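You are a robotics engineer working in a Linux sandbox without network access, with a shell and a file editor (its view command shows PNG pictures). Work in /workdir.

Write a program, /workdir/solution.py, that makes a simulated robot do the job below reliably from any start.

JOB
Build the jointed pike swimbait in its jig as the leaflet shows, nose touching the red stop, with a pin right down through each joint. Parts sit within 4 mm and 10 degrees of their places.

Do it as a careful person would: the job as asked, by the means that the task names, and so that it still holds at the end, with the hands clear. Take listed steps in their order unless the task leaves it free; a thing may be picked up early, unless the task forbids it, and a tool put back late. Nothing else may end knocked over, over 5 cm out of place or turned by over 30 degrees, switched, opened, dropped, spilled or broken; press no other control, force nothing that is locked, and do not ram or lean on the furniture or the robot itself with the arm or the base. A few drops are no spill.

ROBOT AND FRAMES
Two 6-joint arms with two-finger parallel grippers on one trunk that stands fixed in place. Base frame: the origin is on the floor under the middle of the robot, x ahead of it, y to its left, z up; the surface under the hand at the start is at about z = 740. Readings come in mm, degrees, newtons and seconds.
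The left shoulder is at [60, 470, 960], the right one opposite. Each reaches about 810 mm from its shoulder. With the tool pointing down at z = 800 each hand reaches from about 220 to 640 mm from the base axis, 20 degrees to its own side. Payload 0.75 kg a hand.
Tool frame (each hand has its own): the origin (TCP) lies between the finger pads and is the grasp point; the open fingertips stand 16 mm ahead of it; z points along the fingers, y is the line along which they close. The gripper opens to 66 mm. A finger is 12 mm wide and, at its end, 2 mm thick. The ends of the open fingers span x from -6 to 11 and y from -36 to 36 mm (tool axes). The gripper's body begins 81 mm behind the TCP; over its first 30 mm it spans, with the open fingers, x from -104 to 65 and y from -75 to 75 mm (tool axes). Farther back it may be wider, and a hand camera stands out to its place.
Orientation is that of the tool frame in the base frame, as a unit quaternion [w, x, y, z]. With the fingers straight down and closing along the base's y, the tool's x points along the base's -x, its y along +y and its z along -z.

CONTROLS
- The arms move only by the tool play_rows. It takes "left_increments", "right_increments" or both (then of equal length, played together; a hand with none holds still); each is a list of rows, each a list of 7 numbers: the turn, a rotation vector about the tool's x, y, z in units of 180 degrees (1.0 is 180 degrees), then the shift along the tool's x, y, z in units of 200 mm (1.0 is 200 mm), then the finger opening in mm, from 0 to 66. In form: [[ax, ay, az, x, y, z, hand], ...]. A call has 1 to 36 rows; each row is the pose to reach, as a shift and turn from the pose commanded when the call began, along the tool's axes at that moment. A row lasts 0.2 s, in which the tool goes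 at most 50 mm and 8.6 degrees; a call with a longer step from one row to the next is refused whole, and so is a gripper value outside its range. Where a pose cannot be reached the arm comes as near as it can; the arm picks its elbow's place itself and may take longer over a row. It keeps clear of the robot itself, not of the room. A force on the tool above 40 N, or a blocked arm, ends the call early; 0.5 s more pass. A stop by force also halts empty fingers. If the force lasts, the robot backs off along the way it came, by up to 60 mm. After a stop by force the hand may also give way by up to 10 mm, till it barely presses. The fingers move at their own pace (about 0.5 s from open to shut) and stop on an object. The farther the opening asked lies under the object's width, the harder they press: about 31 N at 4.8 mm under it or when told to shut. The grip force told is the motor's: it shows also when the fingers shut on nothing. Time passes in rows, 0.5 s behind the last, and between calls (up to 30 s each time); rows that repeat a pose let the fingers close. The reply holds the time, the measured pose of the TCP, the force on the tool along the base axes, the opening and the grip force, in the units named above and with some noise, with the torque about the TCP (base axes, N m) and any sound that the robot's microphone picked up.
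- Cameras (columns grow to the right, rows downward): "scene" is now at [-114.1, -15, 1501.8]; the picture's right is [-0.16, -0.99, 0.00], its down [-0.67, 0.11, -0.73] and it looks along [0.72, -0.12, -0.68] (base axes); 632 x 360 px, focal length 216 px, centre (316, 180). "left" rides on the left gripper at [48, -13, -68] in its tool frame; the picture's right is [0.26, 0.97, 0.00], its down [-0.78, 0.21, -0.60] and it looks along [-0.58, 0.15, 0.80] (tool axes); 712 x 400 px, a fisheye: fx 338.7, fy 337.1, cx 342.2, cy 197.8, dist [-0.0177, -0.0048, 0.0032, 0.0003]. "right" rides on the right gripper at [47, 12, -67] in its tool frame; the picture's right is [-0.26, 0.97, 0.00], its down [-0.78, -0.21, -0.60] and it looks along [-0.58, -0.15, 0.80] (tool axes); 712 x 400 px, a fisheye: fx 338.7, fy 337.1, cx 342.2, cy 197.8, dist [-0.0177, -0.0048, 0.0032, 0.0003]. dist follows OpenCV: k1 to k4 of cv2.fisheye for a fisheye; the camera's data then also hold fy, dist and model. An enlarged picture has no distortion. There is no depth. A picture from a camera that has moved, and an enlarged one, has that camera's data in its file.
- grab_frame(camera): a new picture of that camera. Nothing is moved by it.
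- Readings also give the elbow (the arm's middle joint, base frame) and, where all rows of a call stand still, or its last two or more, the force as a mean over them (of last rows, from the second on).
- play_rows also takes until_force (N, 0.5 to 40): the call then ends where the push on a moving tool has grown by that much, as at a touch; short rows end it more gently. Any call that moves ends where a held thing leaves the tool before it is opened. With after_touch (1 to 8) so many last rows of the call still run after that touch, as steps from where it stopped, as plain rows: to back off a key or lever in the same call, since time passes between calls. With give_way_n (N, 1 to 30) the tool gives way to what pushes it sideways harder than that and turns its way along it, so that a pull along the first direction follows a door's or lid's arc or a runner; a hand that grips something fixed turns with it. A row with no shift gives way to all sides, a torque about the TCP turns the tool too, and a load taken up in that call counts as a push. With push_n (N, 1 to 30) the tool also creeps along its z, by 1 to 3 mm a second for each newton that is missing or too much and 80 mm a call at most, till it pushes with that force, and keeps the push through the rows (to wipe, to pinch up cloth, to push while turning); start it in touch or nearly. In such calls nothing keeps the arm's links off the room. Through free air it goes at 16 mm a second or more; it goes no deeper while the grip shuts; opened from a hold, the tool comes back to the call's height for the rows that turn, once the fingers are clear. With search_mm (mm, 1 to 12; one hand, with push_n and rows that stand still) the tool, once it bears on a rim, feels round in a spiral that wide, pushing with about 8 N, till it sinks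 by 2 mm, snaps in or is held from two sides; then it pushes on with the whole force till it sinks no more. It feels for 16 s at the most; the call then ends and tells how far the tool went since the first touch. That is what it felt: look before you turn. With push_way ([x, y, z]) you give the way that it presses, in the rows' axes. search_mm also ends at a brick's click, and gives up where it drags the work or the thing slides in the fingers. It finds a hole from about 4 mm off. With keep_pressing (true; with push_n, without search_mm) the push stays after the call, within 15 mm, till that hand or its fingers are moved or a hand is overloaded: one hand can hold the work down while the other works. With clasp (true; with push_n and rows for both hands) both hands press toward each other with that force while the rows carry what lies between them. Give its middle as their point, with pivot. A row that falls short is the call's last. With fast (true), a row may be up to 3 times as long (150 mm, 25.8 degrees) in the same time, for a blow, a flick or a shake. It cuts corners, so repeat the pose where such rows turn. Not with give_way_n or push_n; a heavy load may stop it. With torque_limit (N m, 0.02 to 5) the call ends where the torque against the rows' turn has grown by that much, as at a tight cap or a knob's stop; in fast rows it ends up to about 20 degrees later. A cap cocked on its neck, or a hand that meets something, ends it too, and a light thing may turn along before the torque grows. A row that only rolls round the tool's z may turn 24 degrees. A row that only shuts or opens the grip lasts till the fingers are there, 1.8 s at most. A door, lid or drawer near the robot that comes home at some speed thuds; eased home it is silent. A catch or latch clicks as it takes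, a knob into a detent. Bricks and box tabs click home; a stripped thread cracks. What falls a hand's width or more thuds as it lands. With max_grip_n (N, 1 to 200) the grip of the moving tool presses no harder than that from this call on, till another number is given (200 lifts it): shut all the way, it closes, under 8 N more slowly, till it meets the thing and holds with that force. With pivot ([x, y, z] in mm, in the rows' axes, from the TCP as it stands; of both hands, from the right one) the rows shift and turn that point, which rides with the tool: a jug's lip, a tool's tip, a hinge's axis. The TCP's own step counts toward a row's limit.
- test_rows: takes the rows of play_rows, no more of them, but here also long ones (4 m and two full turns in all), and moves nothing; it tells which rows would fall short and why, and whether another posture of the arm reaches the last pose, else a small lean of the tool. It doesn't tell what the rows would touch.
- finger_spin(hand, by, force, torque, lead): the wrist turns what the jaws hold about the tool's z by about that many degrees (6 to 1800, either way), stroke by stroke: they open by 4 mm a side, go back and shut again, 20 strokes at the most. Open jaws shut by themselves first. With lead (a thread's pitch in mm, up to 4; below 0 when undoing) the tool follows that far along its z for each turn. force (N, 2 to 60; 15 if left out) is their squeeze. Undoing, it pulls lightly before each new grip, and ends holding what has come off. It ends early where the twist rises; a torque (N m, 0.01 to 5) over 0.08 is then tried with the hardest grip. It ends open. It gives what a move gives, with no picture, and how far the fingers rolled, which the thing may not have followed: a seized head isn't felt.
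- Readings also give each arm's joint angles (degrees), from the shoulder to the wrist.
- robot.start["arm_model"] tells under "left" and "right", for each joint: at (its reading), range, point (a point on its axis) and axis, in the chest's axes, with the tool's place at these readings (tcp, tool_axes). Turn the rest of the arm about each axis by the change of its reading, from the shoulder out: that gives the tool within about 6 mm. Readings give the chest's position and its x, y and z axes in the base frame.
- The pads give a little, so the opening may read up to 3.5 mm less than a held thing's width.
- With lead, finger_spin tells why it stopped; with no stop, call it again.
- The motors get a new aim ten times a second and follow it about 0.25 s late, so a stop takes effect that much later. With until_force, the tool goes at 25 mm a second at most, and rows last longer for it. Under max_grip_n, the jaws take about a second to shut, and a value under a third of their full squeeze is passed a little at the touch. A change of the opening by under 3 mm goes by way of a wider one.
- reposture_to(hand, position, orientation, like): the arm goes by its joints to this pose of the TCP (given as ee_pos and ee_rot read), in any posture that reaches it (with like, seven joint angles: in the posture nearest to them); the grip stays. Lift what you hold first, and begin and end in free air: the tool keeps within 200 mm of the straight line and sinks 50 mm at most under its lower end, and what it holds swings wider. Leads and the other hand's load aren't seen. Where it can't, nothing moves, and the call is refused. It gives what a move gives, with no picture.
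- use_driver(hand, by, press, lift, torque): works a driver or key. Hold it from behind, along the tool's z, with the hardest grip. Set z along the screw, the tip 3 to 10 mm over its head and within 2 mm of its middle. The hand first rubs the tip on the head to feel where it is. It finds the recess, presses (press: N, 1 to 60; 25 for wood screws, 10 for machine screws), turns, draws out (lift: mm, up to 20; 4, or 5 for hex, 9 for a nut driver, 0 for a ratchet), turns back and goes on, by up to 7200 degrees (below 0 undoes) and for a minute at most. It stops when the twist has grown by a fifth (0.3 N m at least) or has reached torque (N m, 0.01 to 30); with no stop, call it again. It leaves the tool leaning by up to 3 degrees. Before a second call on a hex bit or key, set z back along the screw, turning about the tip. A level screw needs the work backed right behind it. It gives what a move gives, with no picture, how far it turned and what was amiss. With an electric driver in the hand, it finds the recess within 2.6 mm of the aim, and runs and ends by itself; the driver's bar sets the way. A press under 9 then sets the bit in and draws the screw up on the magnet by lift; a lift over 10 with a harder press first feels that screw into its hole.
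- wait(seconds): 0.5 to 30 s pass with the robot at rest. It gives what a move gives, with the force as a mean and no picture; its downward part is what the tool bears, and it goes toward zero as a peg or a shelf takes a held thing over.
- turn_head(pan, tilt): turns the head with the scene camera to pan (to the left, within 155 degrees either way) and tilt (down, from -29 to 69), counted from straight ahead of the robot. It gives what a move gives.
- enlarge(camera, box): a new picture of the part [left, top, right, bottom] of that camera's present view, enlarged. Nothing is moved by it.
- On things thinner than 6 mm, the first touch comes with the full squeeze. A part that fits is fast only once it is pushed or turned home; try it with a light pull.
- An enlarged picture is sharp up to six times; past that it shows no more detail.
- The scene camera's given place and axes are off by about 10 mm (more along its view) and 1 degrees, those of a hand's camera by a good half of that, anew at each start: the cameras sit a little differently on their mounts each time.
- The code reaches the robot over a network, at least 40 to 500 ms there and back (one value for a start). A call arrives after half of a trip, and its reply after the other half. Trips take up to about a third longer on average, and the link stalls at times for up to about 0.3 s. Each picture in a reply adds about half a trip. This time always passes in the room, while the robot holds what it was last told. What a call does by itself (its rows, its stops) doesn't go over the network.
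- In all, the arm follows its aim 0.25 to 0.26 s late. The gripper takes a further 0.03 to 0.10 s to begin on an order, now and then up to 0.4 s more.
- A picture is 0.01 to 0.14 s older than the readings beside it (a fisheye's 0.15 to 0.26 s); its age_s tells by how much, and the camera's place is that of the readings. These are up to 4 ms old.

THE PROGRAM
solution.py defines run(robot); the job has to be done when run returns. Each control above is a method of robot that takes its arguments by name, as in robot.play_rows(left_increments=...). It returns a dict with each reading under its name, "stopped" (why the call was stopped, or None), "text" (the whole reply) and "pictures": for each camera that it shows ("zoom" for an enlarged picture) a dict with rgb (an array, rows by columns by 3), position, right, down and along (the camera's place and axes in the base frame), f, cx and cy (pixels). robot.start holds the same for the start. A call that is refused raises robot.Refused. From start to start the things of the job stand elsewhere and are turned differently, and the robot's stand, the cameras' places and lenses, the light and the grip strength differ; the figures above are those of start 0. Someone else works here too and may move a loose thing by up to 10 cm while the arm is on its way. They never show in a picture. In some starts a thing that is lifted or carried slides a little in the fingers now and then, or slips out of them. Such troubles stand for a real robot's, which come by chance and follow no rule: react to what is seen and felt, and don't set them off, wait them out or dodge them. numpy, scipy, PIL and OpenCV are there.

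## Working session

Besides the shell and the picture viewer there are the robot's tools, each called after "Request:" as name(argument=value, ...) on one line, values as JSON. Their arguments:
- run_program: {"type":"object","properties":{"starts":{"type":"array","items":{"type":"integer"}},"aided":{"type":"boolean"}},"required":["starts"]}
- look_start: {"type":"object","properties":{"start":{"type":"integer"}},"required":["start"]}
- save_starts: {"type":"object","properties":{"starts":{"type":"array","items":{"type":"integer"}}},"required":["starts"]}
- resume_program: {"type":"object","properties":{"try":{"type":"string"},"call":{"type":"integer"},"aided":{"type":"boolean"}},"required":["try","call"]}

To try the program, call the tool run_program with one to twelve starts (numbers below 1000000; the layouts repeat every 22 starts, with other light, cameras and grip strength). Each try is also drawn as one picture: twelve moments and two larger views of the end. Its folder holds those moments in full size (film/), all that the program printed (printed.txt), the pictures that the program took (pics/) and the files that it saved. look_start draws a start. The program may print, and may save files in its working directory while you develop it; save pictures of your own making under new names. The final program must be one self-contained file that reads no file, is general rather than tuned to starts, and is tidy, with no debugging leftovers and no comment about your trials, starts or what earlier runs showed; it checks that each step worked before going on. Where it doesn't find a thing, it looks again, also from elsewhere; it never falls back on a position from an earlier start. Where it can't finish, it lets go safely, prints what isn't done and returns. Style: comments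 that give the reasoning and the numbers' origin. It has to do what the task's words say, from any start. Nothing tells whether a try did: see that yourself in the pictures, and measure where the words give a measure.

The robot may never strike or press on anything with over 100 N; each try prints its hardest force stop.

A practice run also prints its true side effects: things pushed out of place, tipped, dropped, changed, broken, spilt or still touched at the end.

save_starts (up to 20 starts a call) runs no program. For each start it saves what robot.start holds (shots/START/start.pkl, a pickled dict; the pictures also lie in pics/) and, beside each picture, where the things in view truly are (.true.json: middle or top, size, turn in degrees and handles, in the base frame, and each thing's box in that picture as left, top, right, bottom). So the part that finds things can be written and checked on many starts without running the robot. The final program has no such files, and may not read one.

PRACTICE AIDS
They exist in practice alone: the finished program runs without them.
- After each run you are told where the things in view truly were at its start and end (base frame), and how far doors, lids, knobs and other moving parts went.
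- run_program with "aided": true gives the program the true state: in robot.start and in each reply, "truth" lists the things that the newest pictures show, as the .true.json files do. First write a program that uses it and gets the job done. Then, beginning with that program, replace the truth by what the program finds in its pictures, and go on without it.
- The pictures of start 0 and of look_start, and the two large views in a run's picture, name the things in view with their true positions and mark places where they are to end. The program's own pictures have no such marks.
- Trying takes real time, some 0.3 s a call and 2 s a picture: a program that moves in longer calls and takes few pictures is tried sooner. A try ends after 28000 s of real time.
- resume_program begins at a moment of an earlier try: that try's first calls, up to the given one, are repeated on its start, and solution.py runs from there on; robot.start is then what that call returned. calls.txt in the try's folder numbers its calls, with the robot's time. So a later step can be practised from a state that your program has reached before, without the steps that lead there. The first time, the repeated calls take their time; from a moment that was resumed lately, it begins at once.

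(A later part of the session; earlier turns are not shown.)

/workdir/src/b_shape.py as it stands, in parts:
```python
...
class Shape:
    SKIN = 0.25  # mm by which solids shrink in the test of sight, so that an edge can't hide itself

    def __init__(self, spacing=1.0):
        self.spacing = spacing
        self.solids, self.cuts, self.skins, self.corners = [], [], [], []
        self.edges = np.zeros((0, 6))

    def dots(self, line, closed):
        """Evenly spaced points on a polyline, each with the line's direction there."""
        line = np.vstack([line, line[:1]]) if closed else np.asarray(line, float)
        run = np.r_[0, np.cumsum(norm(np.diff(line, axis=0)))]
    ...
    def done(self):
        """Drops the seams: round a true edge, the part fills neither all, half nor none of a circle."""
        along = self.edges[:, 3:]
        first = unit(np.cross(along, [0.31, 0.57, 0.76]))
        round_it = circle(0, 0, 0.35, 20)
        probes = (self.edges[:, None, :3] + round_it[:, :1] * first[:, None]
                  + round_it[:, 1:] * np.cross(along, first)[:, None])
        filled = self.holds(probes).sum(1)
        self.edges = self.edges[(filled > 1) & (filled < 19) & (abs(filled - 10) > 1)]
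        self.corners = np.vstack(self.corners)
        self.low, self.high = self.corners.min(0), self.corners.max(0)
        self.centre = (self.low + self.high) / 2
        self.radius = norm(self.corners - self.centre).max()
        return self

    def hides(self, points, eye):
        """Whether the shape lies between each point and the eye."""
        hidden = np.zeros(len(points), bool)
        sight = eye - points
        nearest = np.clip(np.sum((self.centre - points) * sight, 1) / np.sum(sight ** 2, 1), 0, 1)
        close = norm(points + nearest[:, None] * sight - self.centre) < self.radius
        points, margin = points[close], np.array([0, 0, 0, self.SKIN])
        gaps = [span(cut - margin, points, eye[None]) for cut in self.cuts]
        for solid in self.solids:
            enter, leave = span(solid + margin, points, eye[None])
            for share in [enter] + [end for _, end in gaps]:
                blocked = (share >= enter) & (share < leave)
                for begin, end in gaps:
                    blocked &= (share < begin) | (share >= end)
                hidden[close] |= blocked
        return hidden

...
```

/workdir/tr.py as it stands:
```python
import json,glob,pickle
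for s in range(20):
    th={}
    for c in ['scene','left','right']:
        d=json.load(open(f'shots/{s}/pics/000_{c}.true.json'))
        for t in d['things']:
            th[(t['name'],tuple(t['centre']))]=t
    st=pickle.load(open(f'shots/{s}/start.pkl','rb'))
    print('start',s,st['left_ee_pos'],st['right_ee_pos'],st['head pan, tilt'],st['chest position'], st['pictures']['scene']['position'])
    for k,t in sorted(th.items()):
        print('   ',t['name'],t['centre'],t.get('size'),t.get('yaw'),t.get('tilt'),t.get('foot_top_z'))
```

View /workdir/pics/m.png

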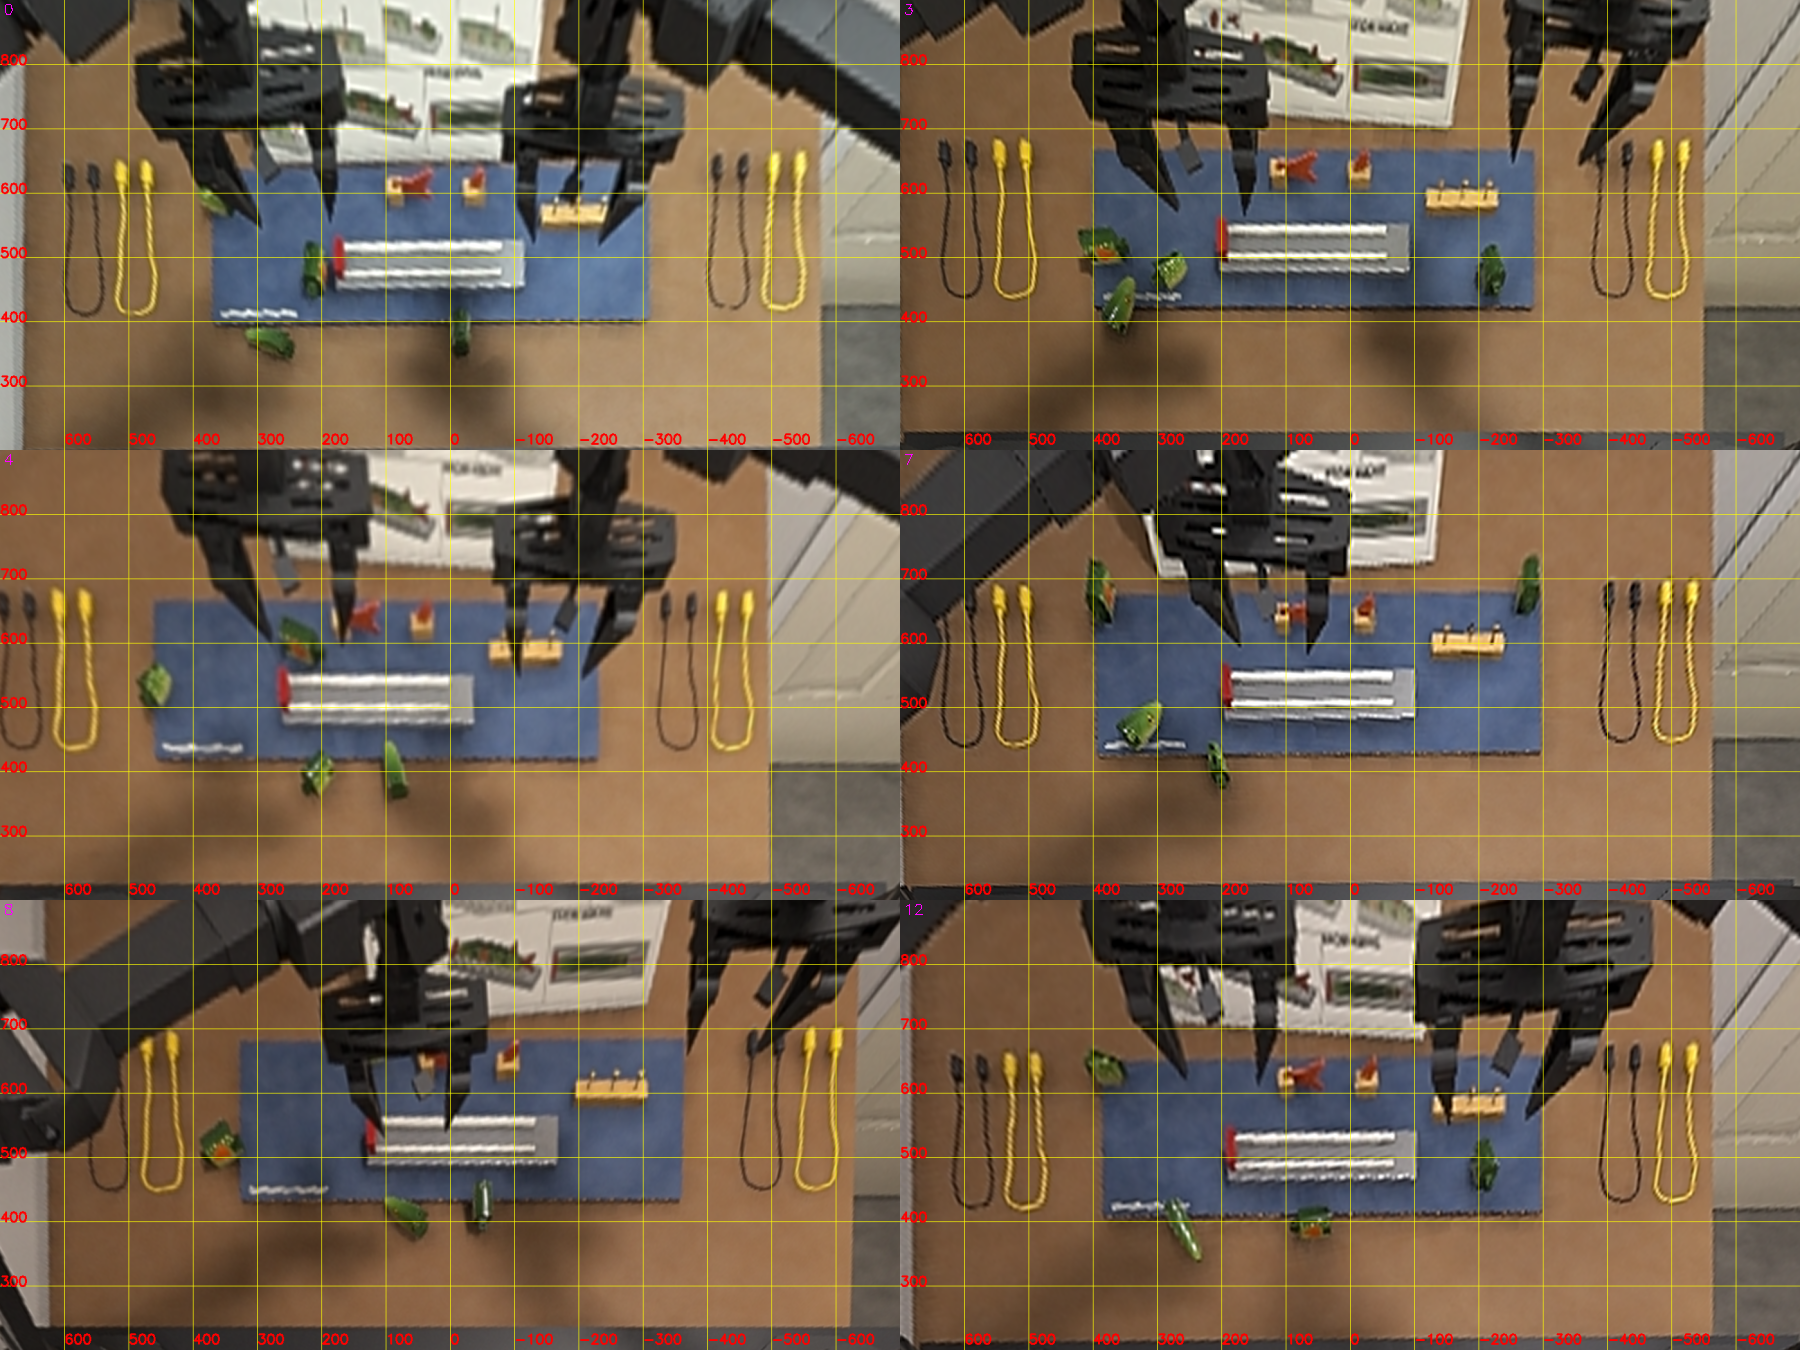

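```bash
cd /workdir && df -h . | tail -1 && cp -r src /tmp/src_old && cat > src/a_geometry.py <<'E'
import itertools

import cv2
import numpy as np
from scipy.linalg import block_diag
from scipy.spatial import ConvexHull
from scipy.spatial.transform import Rotation

# ---------------------------------------------------------------------------------------------
# Poses are 4 x 4 matrices, or stacks of them. Lengths are mm; angles are degrees, except in
# rotation vectors. A twist is a shift and a rotation vector, both along the room's axes.
# ---------------------------------------------------------------------------------------------

X, Y, Z = np.eye(3)


def norm(vectors):
    return np.linalg.norm(vectors, axis=-1)


def unit(vectors):
    vectors = np.asarray(vectors, float)
    return vectors / (norm(vectors)[..., None] + 1e-12)


def pose(place=(0, 0, 0), axes=np.eye(3)):
    result = np.zeros(np.broadcast_shapes(np.shape(place)[:-1], np.shape(axes)[:-2]) + (4, 4))
    result[..., :3, :3], result[..., :3, 3], result[..., 3, 3] = axes, place, 1
    return result


def place_of(frame):
    return frame[..., :3, 3]


def axes_of(frame):
    return frame[..., :3, :3]


def turn(axis, degrees):
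    """The rotation about a unit axis, as a 3 x 3 matrix."""
    x, y, z = axis
    cross = np.array([[0, -z, y], [z, 0, -x], [-y, x, 0]])
    angle = np.radians(degrees)[..., None, None]
    return np.eye(3) + np.sin(angle) * cross + (1 - np.cos(angle)) * (cross @ cross)


def spin(vectors):
    return Rotation.from_rotvec(np.reshape(vectors, (-1, 3))).as_matrix().reshape(np.shape(vectors) + (3,))


def rotation_vector(frame):
    return Rotation.from_matrix(axes_of(frame)).as_rotvec()


def angle_between(a, b):
    cosine = (np.sum(axes_of(a) * axes_of(b), (-1, -2)) - 1) / 2
    return np.degrees(np.arccos(np.clip(cosine, -1, 1)))


def angle_of(u, v):
    return np.degrees(np.arccos(np.clip(np.sum(unit(u) * unit(v), -1), -1, 1)))


def inverse(frame):
    return np.linalg.inv(frame)


def carry(frame, points):
    """The points, given in a frame, in the room. A stack of frames takes a list of points."""
    points = np.asarray(points, float)
    place = place_of(frame) if points.ndim == 1 else place_of(frame)[..., None, :]
    return points @ np.swapaxes(axes_of(frame), -1, -2) + place


def shifted(frame, offset):
    return pose(place_of(frame) + offset, axes_of(frame))


def turned_about(frame, rotation, centre):
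    arm = (place_of(frame) - centre)[..., None]
    return pose(centre + (rotation @ arm)[..., 0], rotation @ axes_of(frame))


def twisted(frame, twist, centre):
    return shifted(turned_about(frame, spin(twist[..., 3:]), centre), twist[..., :3])


def twist_between(old, new, point=(0, 0, 0)):
    """The twist that takes one pose to another, about a point given in their own frame."""
    return np.r_[carry(new, point) - carry(old, point), rotation_vector(new @ inverse(old))]


def between(a, b, shares):
    """Poses on the straight way from a to b."""
    return twisted(a, np.asarray(shares)[..., None] * twist_between(a, b), place_of(a))


def grid(*values):
    """All combinations of the values, one flat array for each."""
    return [column.ravel() for column in np.meshgrid(*values, indexing='ij')]
E
python3 - <<'E'
s=open('/workdir/src/b_shape.py').read()
s=s.replace('''        self.corners = np.vstack(self.corners)
        self.low''','''        self.reaches = np.array([(corners @ self.WAYS.T).max(0) for corners in self.corners])
        self.corners = np.vstack(self.corners)
        self.low''')
s=s.replace('''can't hide itself
''','''can't hide itself
    WAYS = unit([way for way in itertools.product((-1, 0, 1), repeat=3) if any(way)])
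''')
s=s.replace('''    def hides(self, points, eye):
        """Whether the shape''','''    def distance(self, points):
        """A lower bound on each point's distance: each solid counts as cut flat in 26 directions."""
        along = np.float32(points @ self.WAYS.T)
        return np.min([(along - np.float32(reach)).max(-1) for reach in self.reaches], 0)

    def hides(self, points, eye):
        """Whether the shape''')
open('/workdir/src/b_shape.py','w').write(s)
E
cat > src/d_vision.py <<'E'


# ---------------------------------------------------------------------------------------------
# Vision: things and cameras are moved till the shapes' outlines lie on the pictures' edges.
# ---------------------------------------------------------------------------------------------


def slack(place, angle, axes=np.eye(3)):
    """The covariance of a pose that may be off by so many mm and degrees (one number or three each)."""
    both = block_diag(axes, axes)
    return both @ np.diag(np.r_[np.ones(3) * place, np.radians(np.ones(3) * angle)] ** 2) @ both.T


class Thing:
    def __init__(self, shape, frame, doubt=slack(0.1, 0.1)):
        self.shape, self.pose, self.doubt = shape, frame, doubt
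        self.pivot = shape.centre

    @property
    def centre(self):
        return carry(self.pose, self.pivot)

    def hides(self, points, eye):
        back = inverse(self.pose)
        return self.shape.hides(carry(back, points), carry(back, eye))

    def distance(self, points):
        return self.shape.distance(carry(inverse(self.pose), points))


class View:
    """A picture with its lens. The pose's axes are the picture's right, down and along."""

    def __init__(self, picture):
        self.rgb = np.asarray(picture['rgb'], np.uint8)
        self.size = np.array(self.rgb.shape[1::-1])
        self.focal = np.array([picture['f'], picture.get('fy') or picture['f']], float)
        self.middle = np.array([picture['cx'], picture['cy']], float) - 0.5
        self.bend = picture['dist'] if picture.get('model') == 'fisheye' else None
        axes = np.array([picture['right'], picture['down'], picture['along']], float).T
        self.pose = pose(picture['position'], Rotation.from_matrix(axes).as_matrix())
        self.pivot, self.doubt = np.zeros(3), slack(10, 1)
        self.riders = []  # (shape, pose in the camera's frame) of what is fixed to the camera
        # In logarithms a shadow changes the brightness alone, and a colour cast shifts all alike.
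        red, green, blue = np.log(self.rgb.astype(np.float32) + 10).transpose(2, 0, 1)
        self.pyramid = [np.dstack([0.25 * (red + green + blue), green - red, (red + green) / 2 - blue])]

    @property
    def centre(self):
        return place_of(self.pose)

    def pixels(self, points):
        local = (points - self.centre) @ axes_of(self.pose)
        if self.bend is None:
            return self.focal * local[..., :2] / np.maximum(local[..., 2:], 1e-3) + self.middle
        off_axis = norm(local[..., :2])[..., None] + 1e-9
        angle = np.arctan2(off_axis, local[..., 2:])
        angle = angle * (1 + sum(k * angle ** (2 * i + 2) for i, k in enumerate(self.bend)))
        return self.focal * angle * local[..., :2] / off_axis + self.middle

    def rays(self, pixels):
        flat = (np.asarray(pixels, float) - self.middle) / self.focal
        if self.bend is None:
            local = unit(np.concatenate([flat, np.ones_like(flat[..., :1])], -1))
        else:
            angle = bent = norm(flat)[..., None]
            for _ in range(5):
                angle = bent / (1 + sum(k * angle ** (2 * i + 2) for i, k in enumerate(self.bend)))
            local = np.concatenate([unit(flat) * np.sin(angle), np.cos(angle)], -1)
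        return local @ axes_of(self.pose).T

    def on_level(self, pixels, height):
        rays = self.rays(pixels)
        return self.centre + rays * (height - self.centre[2]) / np.minimum(rays[..., 2:], -1e-3)

    def shows(self, points, border=3):
        pixels = self.pixels(points)
        return np.all((pixels > border) & (pixels < self.size - 1 - border), -1)

    def pixel_mm(self, point):
        return norm(point - self.centre) / self.focal[0]

    def box_round(self, point, width):
        """The part of this picture that shows a field so many mm wide round a point."""
        half = min(width / 2 / self.pixel_mm(point), self.size[1] / 2 - 1)
        middle = np.clip(self.pixels(point), half, self.size - half)
        return [int(n) for n in (*(middle - half), *(middle + half))]

    def level(self, index):
        while len(self.pyramid) <= index:
            self.pyramid.append(cv2.pyrDown(self.pyramid[-1]))
        return self.pyramid[index]

    def unhidden(self, points, others):
        seen = self.shows(points)
        for other in [*others, *(Thing(shape, self.pose @ at) for shape, at in self.riders)]:
            if seen.any():
                seen[seen] = ~other.hides(points[seen], self.centre)
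        return seen

    def outline(self, thing, others=()):
        """The thing's outline as far as this picture shows it: points and the ways across them."""
        points, across = thing.shape.outline(carry(inverse(thing.pose), self.centre))
        points, across = carry(thing.pose, points), across @ axes_of(thing.pose).T
        seen = self.unhidden(points, [other for other in dict.fromkeys(others) if other is not thing])
        return points[seen], across[seen]

    def cover(self, thing):
        """The pixels that the thing's solids cover."""
        mask = np.zeros(self.size[::-1], np.uint8)
        pixels = np.clip(self.pixels(carry(thing.pose, thing.shape.corners)), -1e4, 1e4)
        return cv2.fillConvexPoly(mask, cv2.convexHull(np.int32(pixels.round())), 1) > 0

    def edges_near(self, points, across, index, count=8):
        """Looks across an outline in a picture halved index times. Gives the mm in a pixel at each
        point, and for each pixel up to count away where an edge peaks and how sure it is (0 to 1)."""
        middle = self.pixels(points)
        way = self.pixels(points + 0.1 * across) - middle
        pixel_mm = 0.1 * 2 ** index / norm(way)
        steps = np.arange(-count - 2, count + 3)
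        line = middle[:, None] / 2 ** index + steps[:, None] * unit(way)[:, None]
        beside = unit(way)[:, None, ::-1] * [1, -1]
        colours = sum(cv2.remap(self.level(index), np.float32(line + k * beside), None, cv2.INTER_LINEAR,
                                borderMode=cv2.BORDER_REPLICATE) for k in (-1, 0, 1)) / 3
        change = norm(colours[:, 2:] - colours[:, :-2])
        before, here, after = change[:, :-2], change[:, 1:-1], change[:, 2:]
        peak = (here >= before) & (here > after)
        offsets = steps[2:-2] + peak * 0.5 * (after - before) / (2 * here - before - after + 1e-9)
        # A step of 0.1 in the logarithm is a faint edge; grain stays well below that.
        return pixel_mm, offsets, peak * here ** 2 / (here ** 2 + 0.1 ** 2)

    def match(self, thing, others=(), within=0.35):
        """The share of the thing's visible outline that has an edge within so many mm, and its length."""
        points, across = self.outline(thing, others)
        if len(points) < 5:
            return 0.0, 0.0
        index = max(0, int(np.log2(within / self.pixel_mm(points.mean(0)) / 1.5)))
        pixel_mm, offsets, sure = self.edges_near(points, across, index, 5)
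        width = np.maximum(within / pixel_mm, 0.8)[:, None]
        return (sure * np.exp(-0.5 * (offsets / width) ** 2)).max(1).mean(), len(points) * thing.shape.spacing


def match(views, thing, others=()):
    """The share of the thing's outline that lies on edges, over all views."""
    shares, lengths = np.transpose([view.match(thing, others) for view in views])
    return shares @ lengths / (lengths.sum() + 5)


def beliefs(*items):
    return {item: (item.pose, item.doubt) for item in items}


def fit(views, things, free, reach, obstacles=()):
    """Moves some things and views so that the things' outlines lie on the edges of all views. free
    holds for each of them the pose and covariance believed so far; reach is the first error in mm."""
    slots = {item: slice(6 * i, 6 * i + 6) for i, item in enumerate(free)}
    stiffness = block_diag(*(np.linalg.inv(doubt) for _, doubt in free.values()))
    finest = min(view.pixel_mm(things[0].centre) for view in views)
    rounds = max(0, int(np.ceil(np.log2(reach / 4 / finest))))
    for halvings in [rounds, *range(rounds, -1, -1), 0]:
        parts = []
        for view, thing in itertools.product(views, things):
            points, across = view.outline(thing, [*things, *obstacles])
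            if len(points) < 5:
                continue
            index = max(0, int(round(np.log2(finest * 2 ** halvings / view.pixel_mm(points.mean(0))))))
            pixel_mm, offsets, sure = view.edges_near(points, across, index)
            rows = np.zeros((len(points), len(stiffness)))
            for item, sign in ((thing, 1), (view, -1)):
                if item in slots:
                    rows[:, slots[item]] = sign * np.c_[across, np.cross(points - item.centre, across)]
            # An edge is good to about a pixel and the shapes to 0.2 mm, and such errors run alike
            # along some 6 mm of outline.
            weights = min(1, thing.shape.spacing / 6) / (1 + (0.2 / pixel_mm) ** 2)
            parts.append((rows / pixel_mm[:, None], offsets, sure, weights))
        if not parts:
            return
        rows, offsets, sure, weights = map(np.concatenate, zip(*parts))
        moved = np.concatenate([twist_between(guess, item.pose, item.pivot) for item, (guess, _) in free.items()])
        step = np.zeros(len(moved))
        # Each point is drawn to the edges near it; the range narrows as the outline settles.
        for width in np.geomspace(3.5, 1.2, 10):
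            pull = sure * np.exp(-0.5 * ((offsets - (rows @ step)[:, None]) / width) ** 2)
            total = pull.sum(1)
            aim = (pull * offsets).sum(1) / (total + 1e-9)
            weighted = rows.T * (weights * total / (total + 0.3))
            doubt = np.linalg.inv(weighted @ rows + stiffness)
            step = doubt @ (weighted @ aim - stiffness @ moved)
        for item, slot in slots.items():
            item.pose, item.doubt = twisted(item.pose, step[slot], item.centre), doubt[slot, slot]


def edge_field(view, index):
    """The picture's edges as two channels, cos and sin of twice their angle, so that either sign counts."""
    picture = view.level(index)
    dx, dy = (cv2.Sobel(picture, cv2.CV_32F, *order, scale=0.25) for order in ((1, 0), (0, 1)))
    xx, yy, xy = (dx * dx).sum(2), (dy * dy).sum(2), (dx * dy).sum(2)
    return cv2.GaussianBlur(np.dstack([xx - yy, 2 * xy]) / (xx + yy + 0.15 ** 2)[..., None], (0, 0), 0.8)


def slide(view, things, reach, obstacles=(), rolls=(0,), scales=(1,)):
    """Slides, rolls and scales the things' outline over the picture, up to reach mm. Gives the
    motion in the room, as a pose, that takes them to the best place, and its score."""
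    points, across = map(np.vstack, zip(*(view.outline(t, [*things, *obstacles]) for t in things)))
    if len(points) < 5:
        return np.eye(4), 0.0
    centre = points.mean(0)
    grain = max(0.4, min(norm(points - centre).mean() / 30, reach / 8))
    index = max(0, int(round(np.log2(grain / view.pixel_mm(centre)))))
    margin = int(reach / view.pixel_mm(centre) / 2 ** index) + 1
    field, sight = view.field(index), unit(centre - view.centre)
    # Of two places that match alike, as along a rail, the nearer one wins.
    favour = 1 - 0.15 * np.add.outer(*[np.linspace(-1, 1, 2 * margin + 1) ** 2] * 2)
    best = (-np.inf, None, None)
    for roll, scale in itertools.product(rolls, scales):
        motion = shifted(turned_about(np.eye(4), turn(sight, roll), centre), (centre - view.centre) * (1 / scale - 1))
        pixels = view.pixels(carry(motion, points))
        u, v = unit(view.pixels(carry(motion, points + 0.1 * across)) - pixels).T
        cells = np.round(pixels / 2 ** index).astype(int)
        low, high = cells.min(0), cells.max(0) + 1
        stamp = np.zeros((*(high - low)[::-1], 2), np.float32)
        np.add.at(stamp, tuple((cells - low).T[::-1]), np.c_[u * u - v * v, 2 * u * v])
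        window = cv2.warpAffine(field, np.c_[np.eye(2), margin - low], tuple(int(n) for n in high - low + 2 * margin))
        _, score, _, at = cv2.minMaxLoc(cv2.matchTemplate(window, stamp, cv2.TM_CCORR) * favour)
        if score > best[0]:
            best = (score, motion, (np.array(at) - margin) * 2 ** index)
    score, motion, offset = best
    swing = spin(np.cross(sight, view.rays(view.pixels(centre) + offset)))
    return turned_about(motion, swing, view.centre), score / len(points)
E
python3 - <<'E'
s=open('/workdir/src/d_vision.py').read()
a=s.index('def edge_field'); b=s.index('def slide')
s=s[:a]+s[b:]
s=s.replace('''    def unhidden(self''','''    def field(self, index):
        """The edges as two channels, cos and sin of twice their angle, so that either sign counts."""
        if index not in self.fields:
            dx, dy = (cv2.Sobel(self.level(index), cv2.CV_32F, *order, scale=0.25) for order in ((1, 0), (0, 1)))
            xx, yy, xy = (dx * dx).sum(2), (dy * dy).sum(2), (dx * dy).sum(2)
            sharp = np.dstack([xx - yy, 2 * xy]) / (xx + yy + 0.15 ** 2)[..., None]
            self.fields[index] = cv2.GaussianBlur(sharp, (0, 0), 0.8)
        return self.fields[index]

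    def unhidden(self''')
s=s.replace('''(red + green) / 2 - blue])]
''','''(red + green) / 2 - blue])]
        self.fields = {}
''')
open('/workdir/src/d_vision.py','w').write(s)
E
python3 tr.py | grep -v "pin\|fin\|lead\|jig\|board" | cut -c1-110 | awk '{printf "%s%s", $0, (/^start/ ? "\n" : "\n")}' | sed 's/ segment//; s/pike //; s/\.0//g' | cut -c1-80 | sed 's/^start \([0-9]*\).*/S\1/' | tr -d ' ' | tr '\n' ' ' | sed 's/ S/\nS/g'
```

```text
/dev/vda        252G  1.8G   80G   3% /
S0 belly[389,1,762][57,28,45]-1780[740,785] chest[467,223,773][62,28,45]-50[751,796] head[379,300,761][74,27,42]-1090[740,782] tail[585,369,772][56,25,42]750[751,793]
S1 blackplug[646,-435,747][15,15,48]-9090[740,755] blackplug[646,-395,747][15,15,48]-9090[740,755] belly[442,-223,773][57,28,45]1500[751,796] chest[609,330,773][62,28,45]-90[751,796] head[455,333,772][74,27,42]-760[751,793] tail[519,341,772][56,25,42]-1150[751,793]
S2 blackplug[646,-395,747][15,15,48]-9090[740,755] belly[382,155,765][57,28,45]-2517[736,795] chest[607,276,773][62,28,45]-1340[751,796] head[588,174,772][74,27,42]1770[751,793] tail[526,433,751][56,25,42]3490[737,766]
S3 blackplug[646,-395,747][15,15,48]-9090[740,755] belly[440,-220,773][57,28,45]140[751,796] chest[484,357,773][62,28,45]950[751,796] head[402,339,771][74,27,42]15018[739,803] tail[447,267,772][56,25,42]-490[751,793]
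S4 belly[373,193,762][57,28,45]-390[740,785] chest[562,203,773][62,28,45]660[751,796] head[387,75,765][74,27,42]-1678[739,791] tail[500,429,772][56,25,42]-300[751,793]
S5 belly[625,-256,773][57,28,45]-640[751,796] chest[575,177,773][62,28,45]-1090[751,796] head[530,284,772][74,27,42]-1020[751,793] tail[476,426,761][56,25,42]-830[740,782]
S6 blackplug[646,-435,747][15,15,48]-9090[740,755] blackplug[646,-395,747][15,15,48]-9090[740,755] belly[550,-278,773][57,28,45]-830[751,796] chest[556,302,773][62,28,45]-50[751,796] head[369,293,752][74,27,42]5592[735,769] tail[395,129,761][56,25,42]990[740,782] yellowplug[648,-480,747][15,15,52]-9090[740,755]
S7 belly[629,-263,773][57,28,45]-10[751,796] chest[624,370,773][62,28,45]-80[751,796] head[446,310,772][74,27,42]1390[751,793] tail[382,202,763][56,25,42]117[738,787]
S8 blackplug[646,-445,747][15,15,48]-9090[740,755] belly[385,-34,766][57,28,45]521[735,797] chest[478,366,766][62,28,45]-7117[735,797] head[385,85,761][74,27,42]-1270[740,782] tail[625,121,772][56,25,42]1250[751,793]
S9 blackplug[646,-435,747][15,15,48]-9090[740,755] blackplug[646,-395,747][15,15,48]-9090[740,755] belly[595,-254,773][57,28,45]100[751,796] chest[606,225,773][62,28,45]-430[751,796] head[329,71,752][74,27,42]12790[736,769] tail[616,305,772][56,25,42]-1180[751,793]
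S10 blackplug[646,-395,747][15,15,48]-9090[740,755] belly[441,-239,773][57,28,45]-970[751,796] chest[488,433,754][62,28,45]2390[740,768] head[556,422,761][74,27,42]300[740,782] tail[414,298,772][56,25,42]-1610[751,793]
S11 belly[374,-109,762][57,28,45]1020[740,785] chest[390,219,762][62,28,45]-960[740,785] head[542,358,772][74,27,42]-1230[751,793] tail[445,352,772][56,25,42]-1680[751,793]
S12 belly[458,-197,773][57,28,45]140[751,796] chest[387,66,762][62,28,45]-850[740,785] head[374,257,762][74,27,42]2716[731,793] tail[619,375,772][56,25,42]-970[751,793]
S13 belly[377,-9,762][57,28,45]1050[740,785] chest[593,187,773][62,28,45]-1680[751,796] head[388,190,761][74,27,42]-950[740,782] tail[526,362,772][56,25,42]470[751,793]
S14 belly[462,-167,773][57,28,45]-1580[751,796] chest[609,249,773][62,28,45]280[751,796] head[563,397,772][74,27,42]900[751,793] tail[382,182,761][56,25,42]310[740,782]
S15 belly[385,31,762][57,28,45]-1690[740,785] chest[522,270,773][62,28,45]710[751,796] head[642,346,772][74,27,42]1320[751,793] tail[372,176,761][56,25,42]-1340[740,782]
S16 belly[372,95,762][57,28,45]-1090[740,785] chest[572,289,773][62,28,45]-90[751,796] head[407,291,772][74,27,42]540[751,793] tail[607,371,772][56,25,42]-1360[751,793]
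S17 belly[368,-11,762][57,28,45]290[740,785] chest[633,348,773][62,28,45]-1790[751,796] head[615,177,772][74,27,42]1230[751,793] tail[461,240,772][56,25,42]-570[751,793]
S18 belly[364,84,753][57,28,45]-10890[739,768] chest[538,409,762][62,28,45]1650[740,785] head[370,156,752][74,27,42]-8090[736,769] tail[417,341,772][56,25,42]-680[751,793]
S19 belly[380,-3,762][57,28,45]-1050[740,785] chest[471,361,773][62,28,45]-1250[751,796] head[587,369,772][74,27,42]1060[751,793] tail[389,97,761][56,25,42]1510[740,782] 
```

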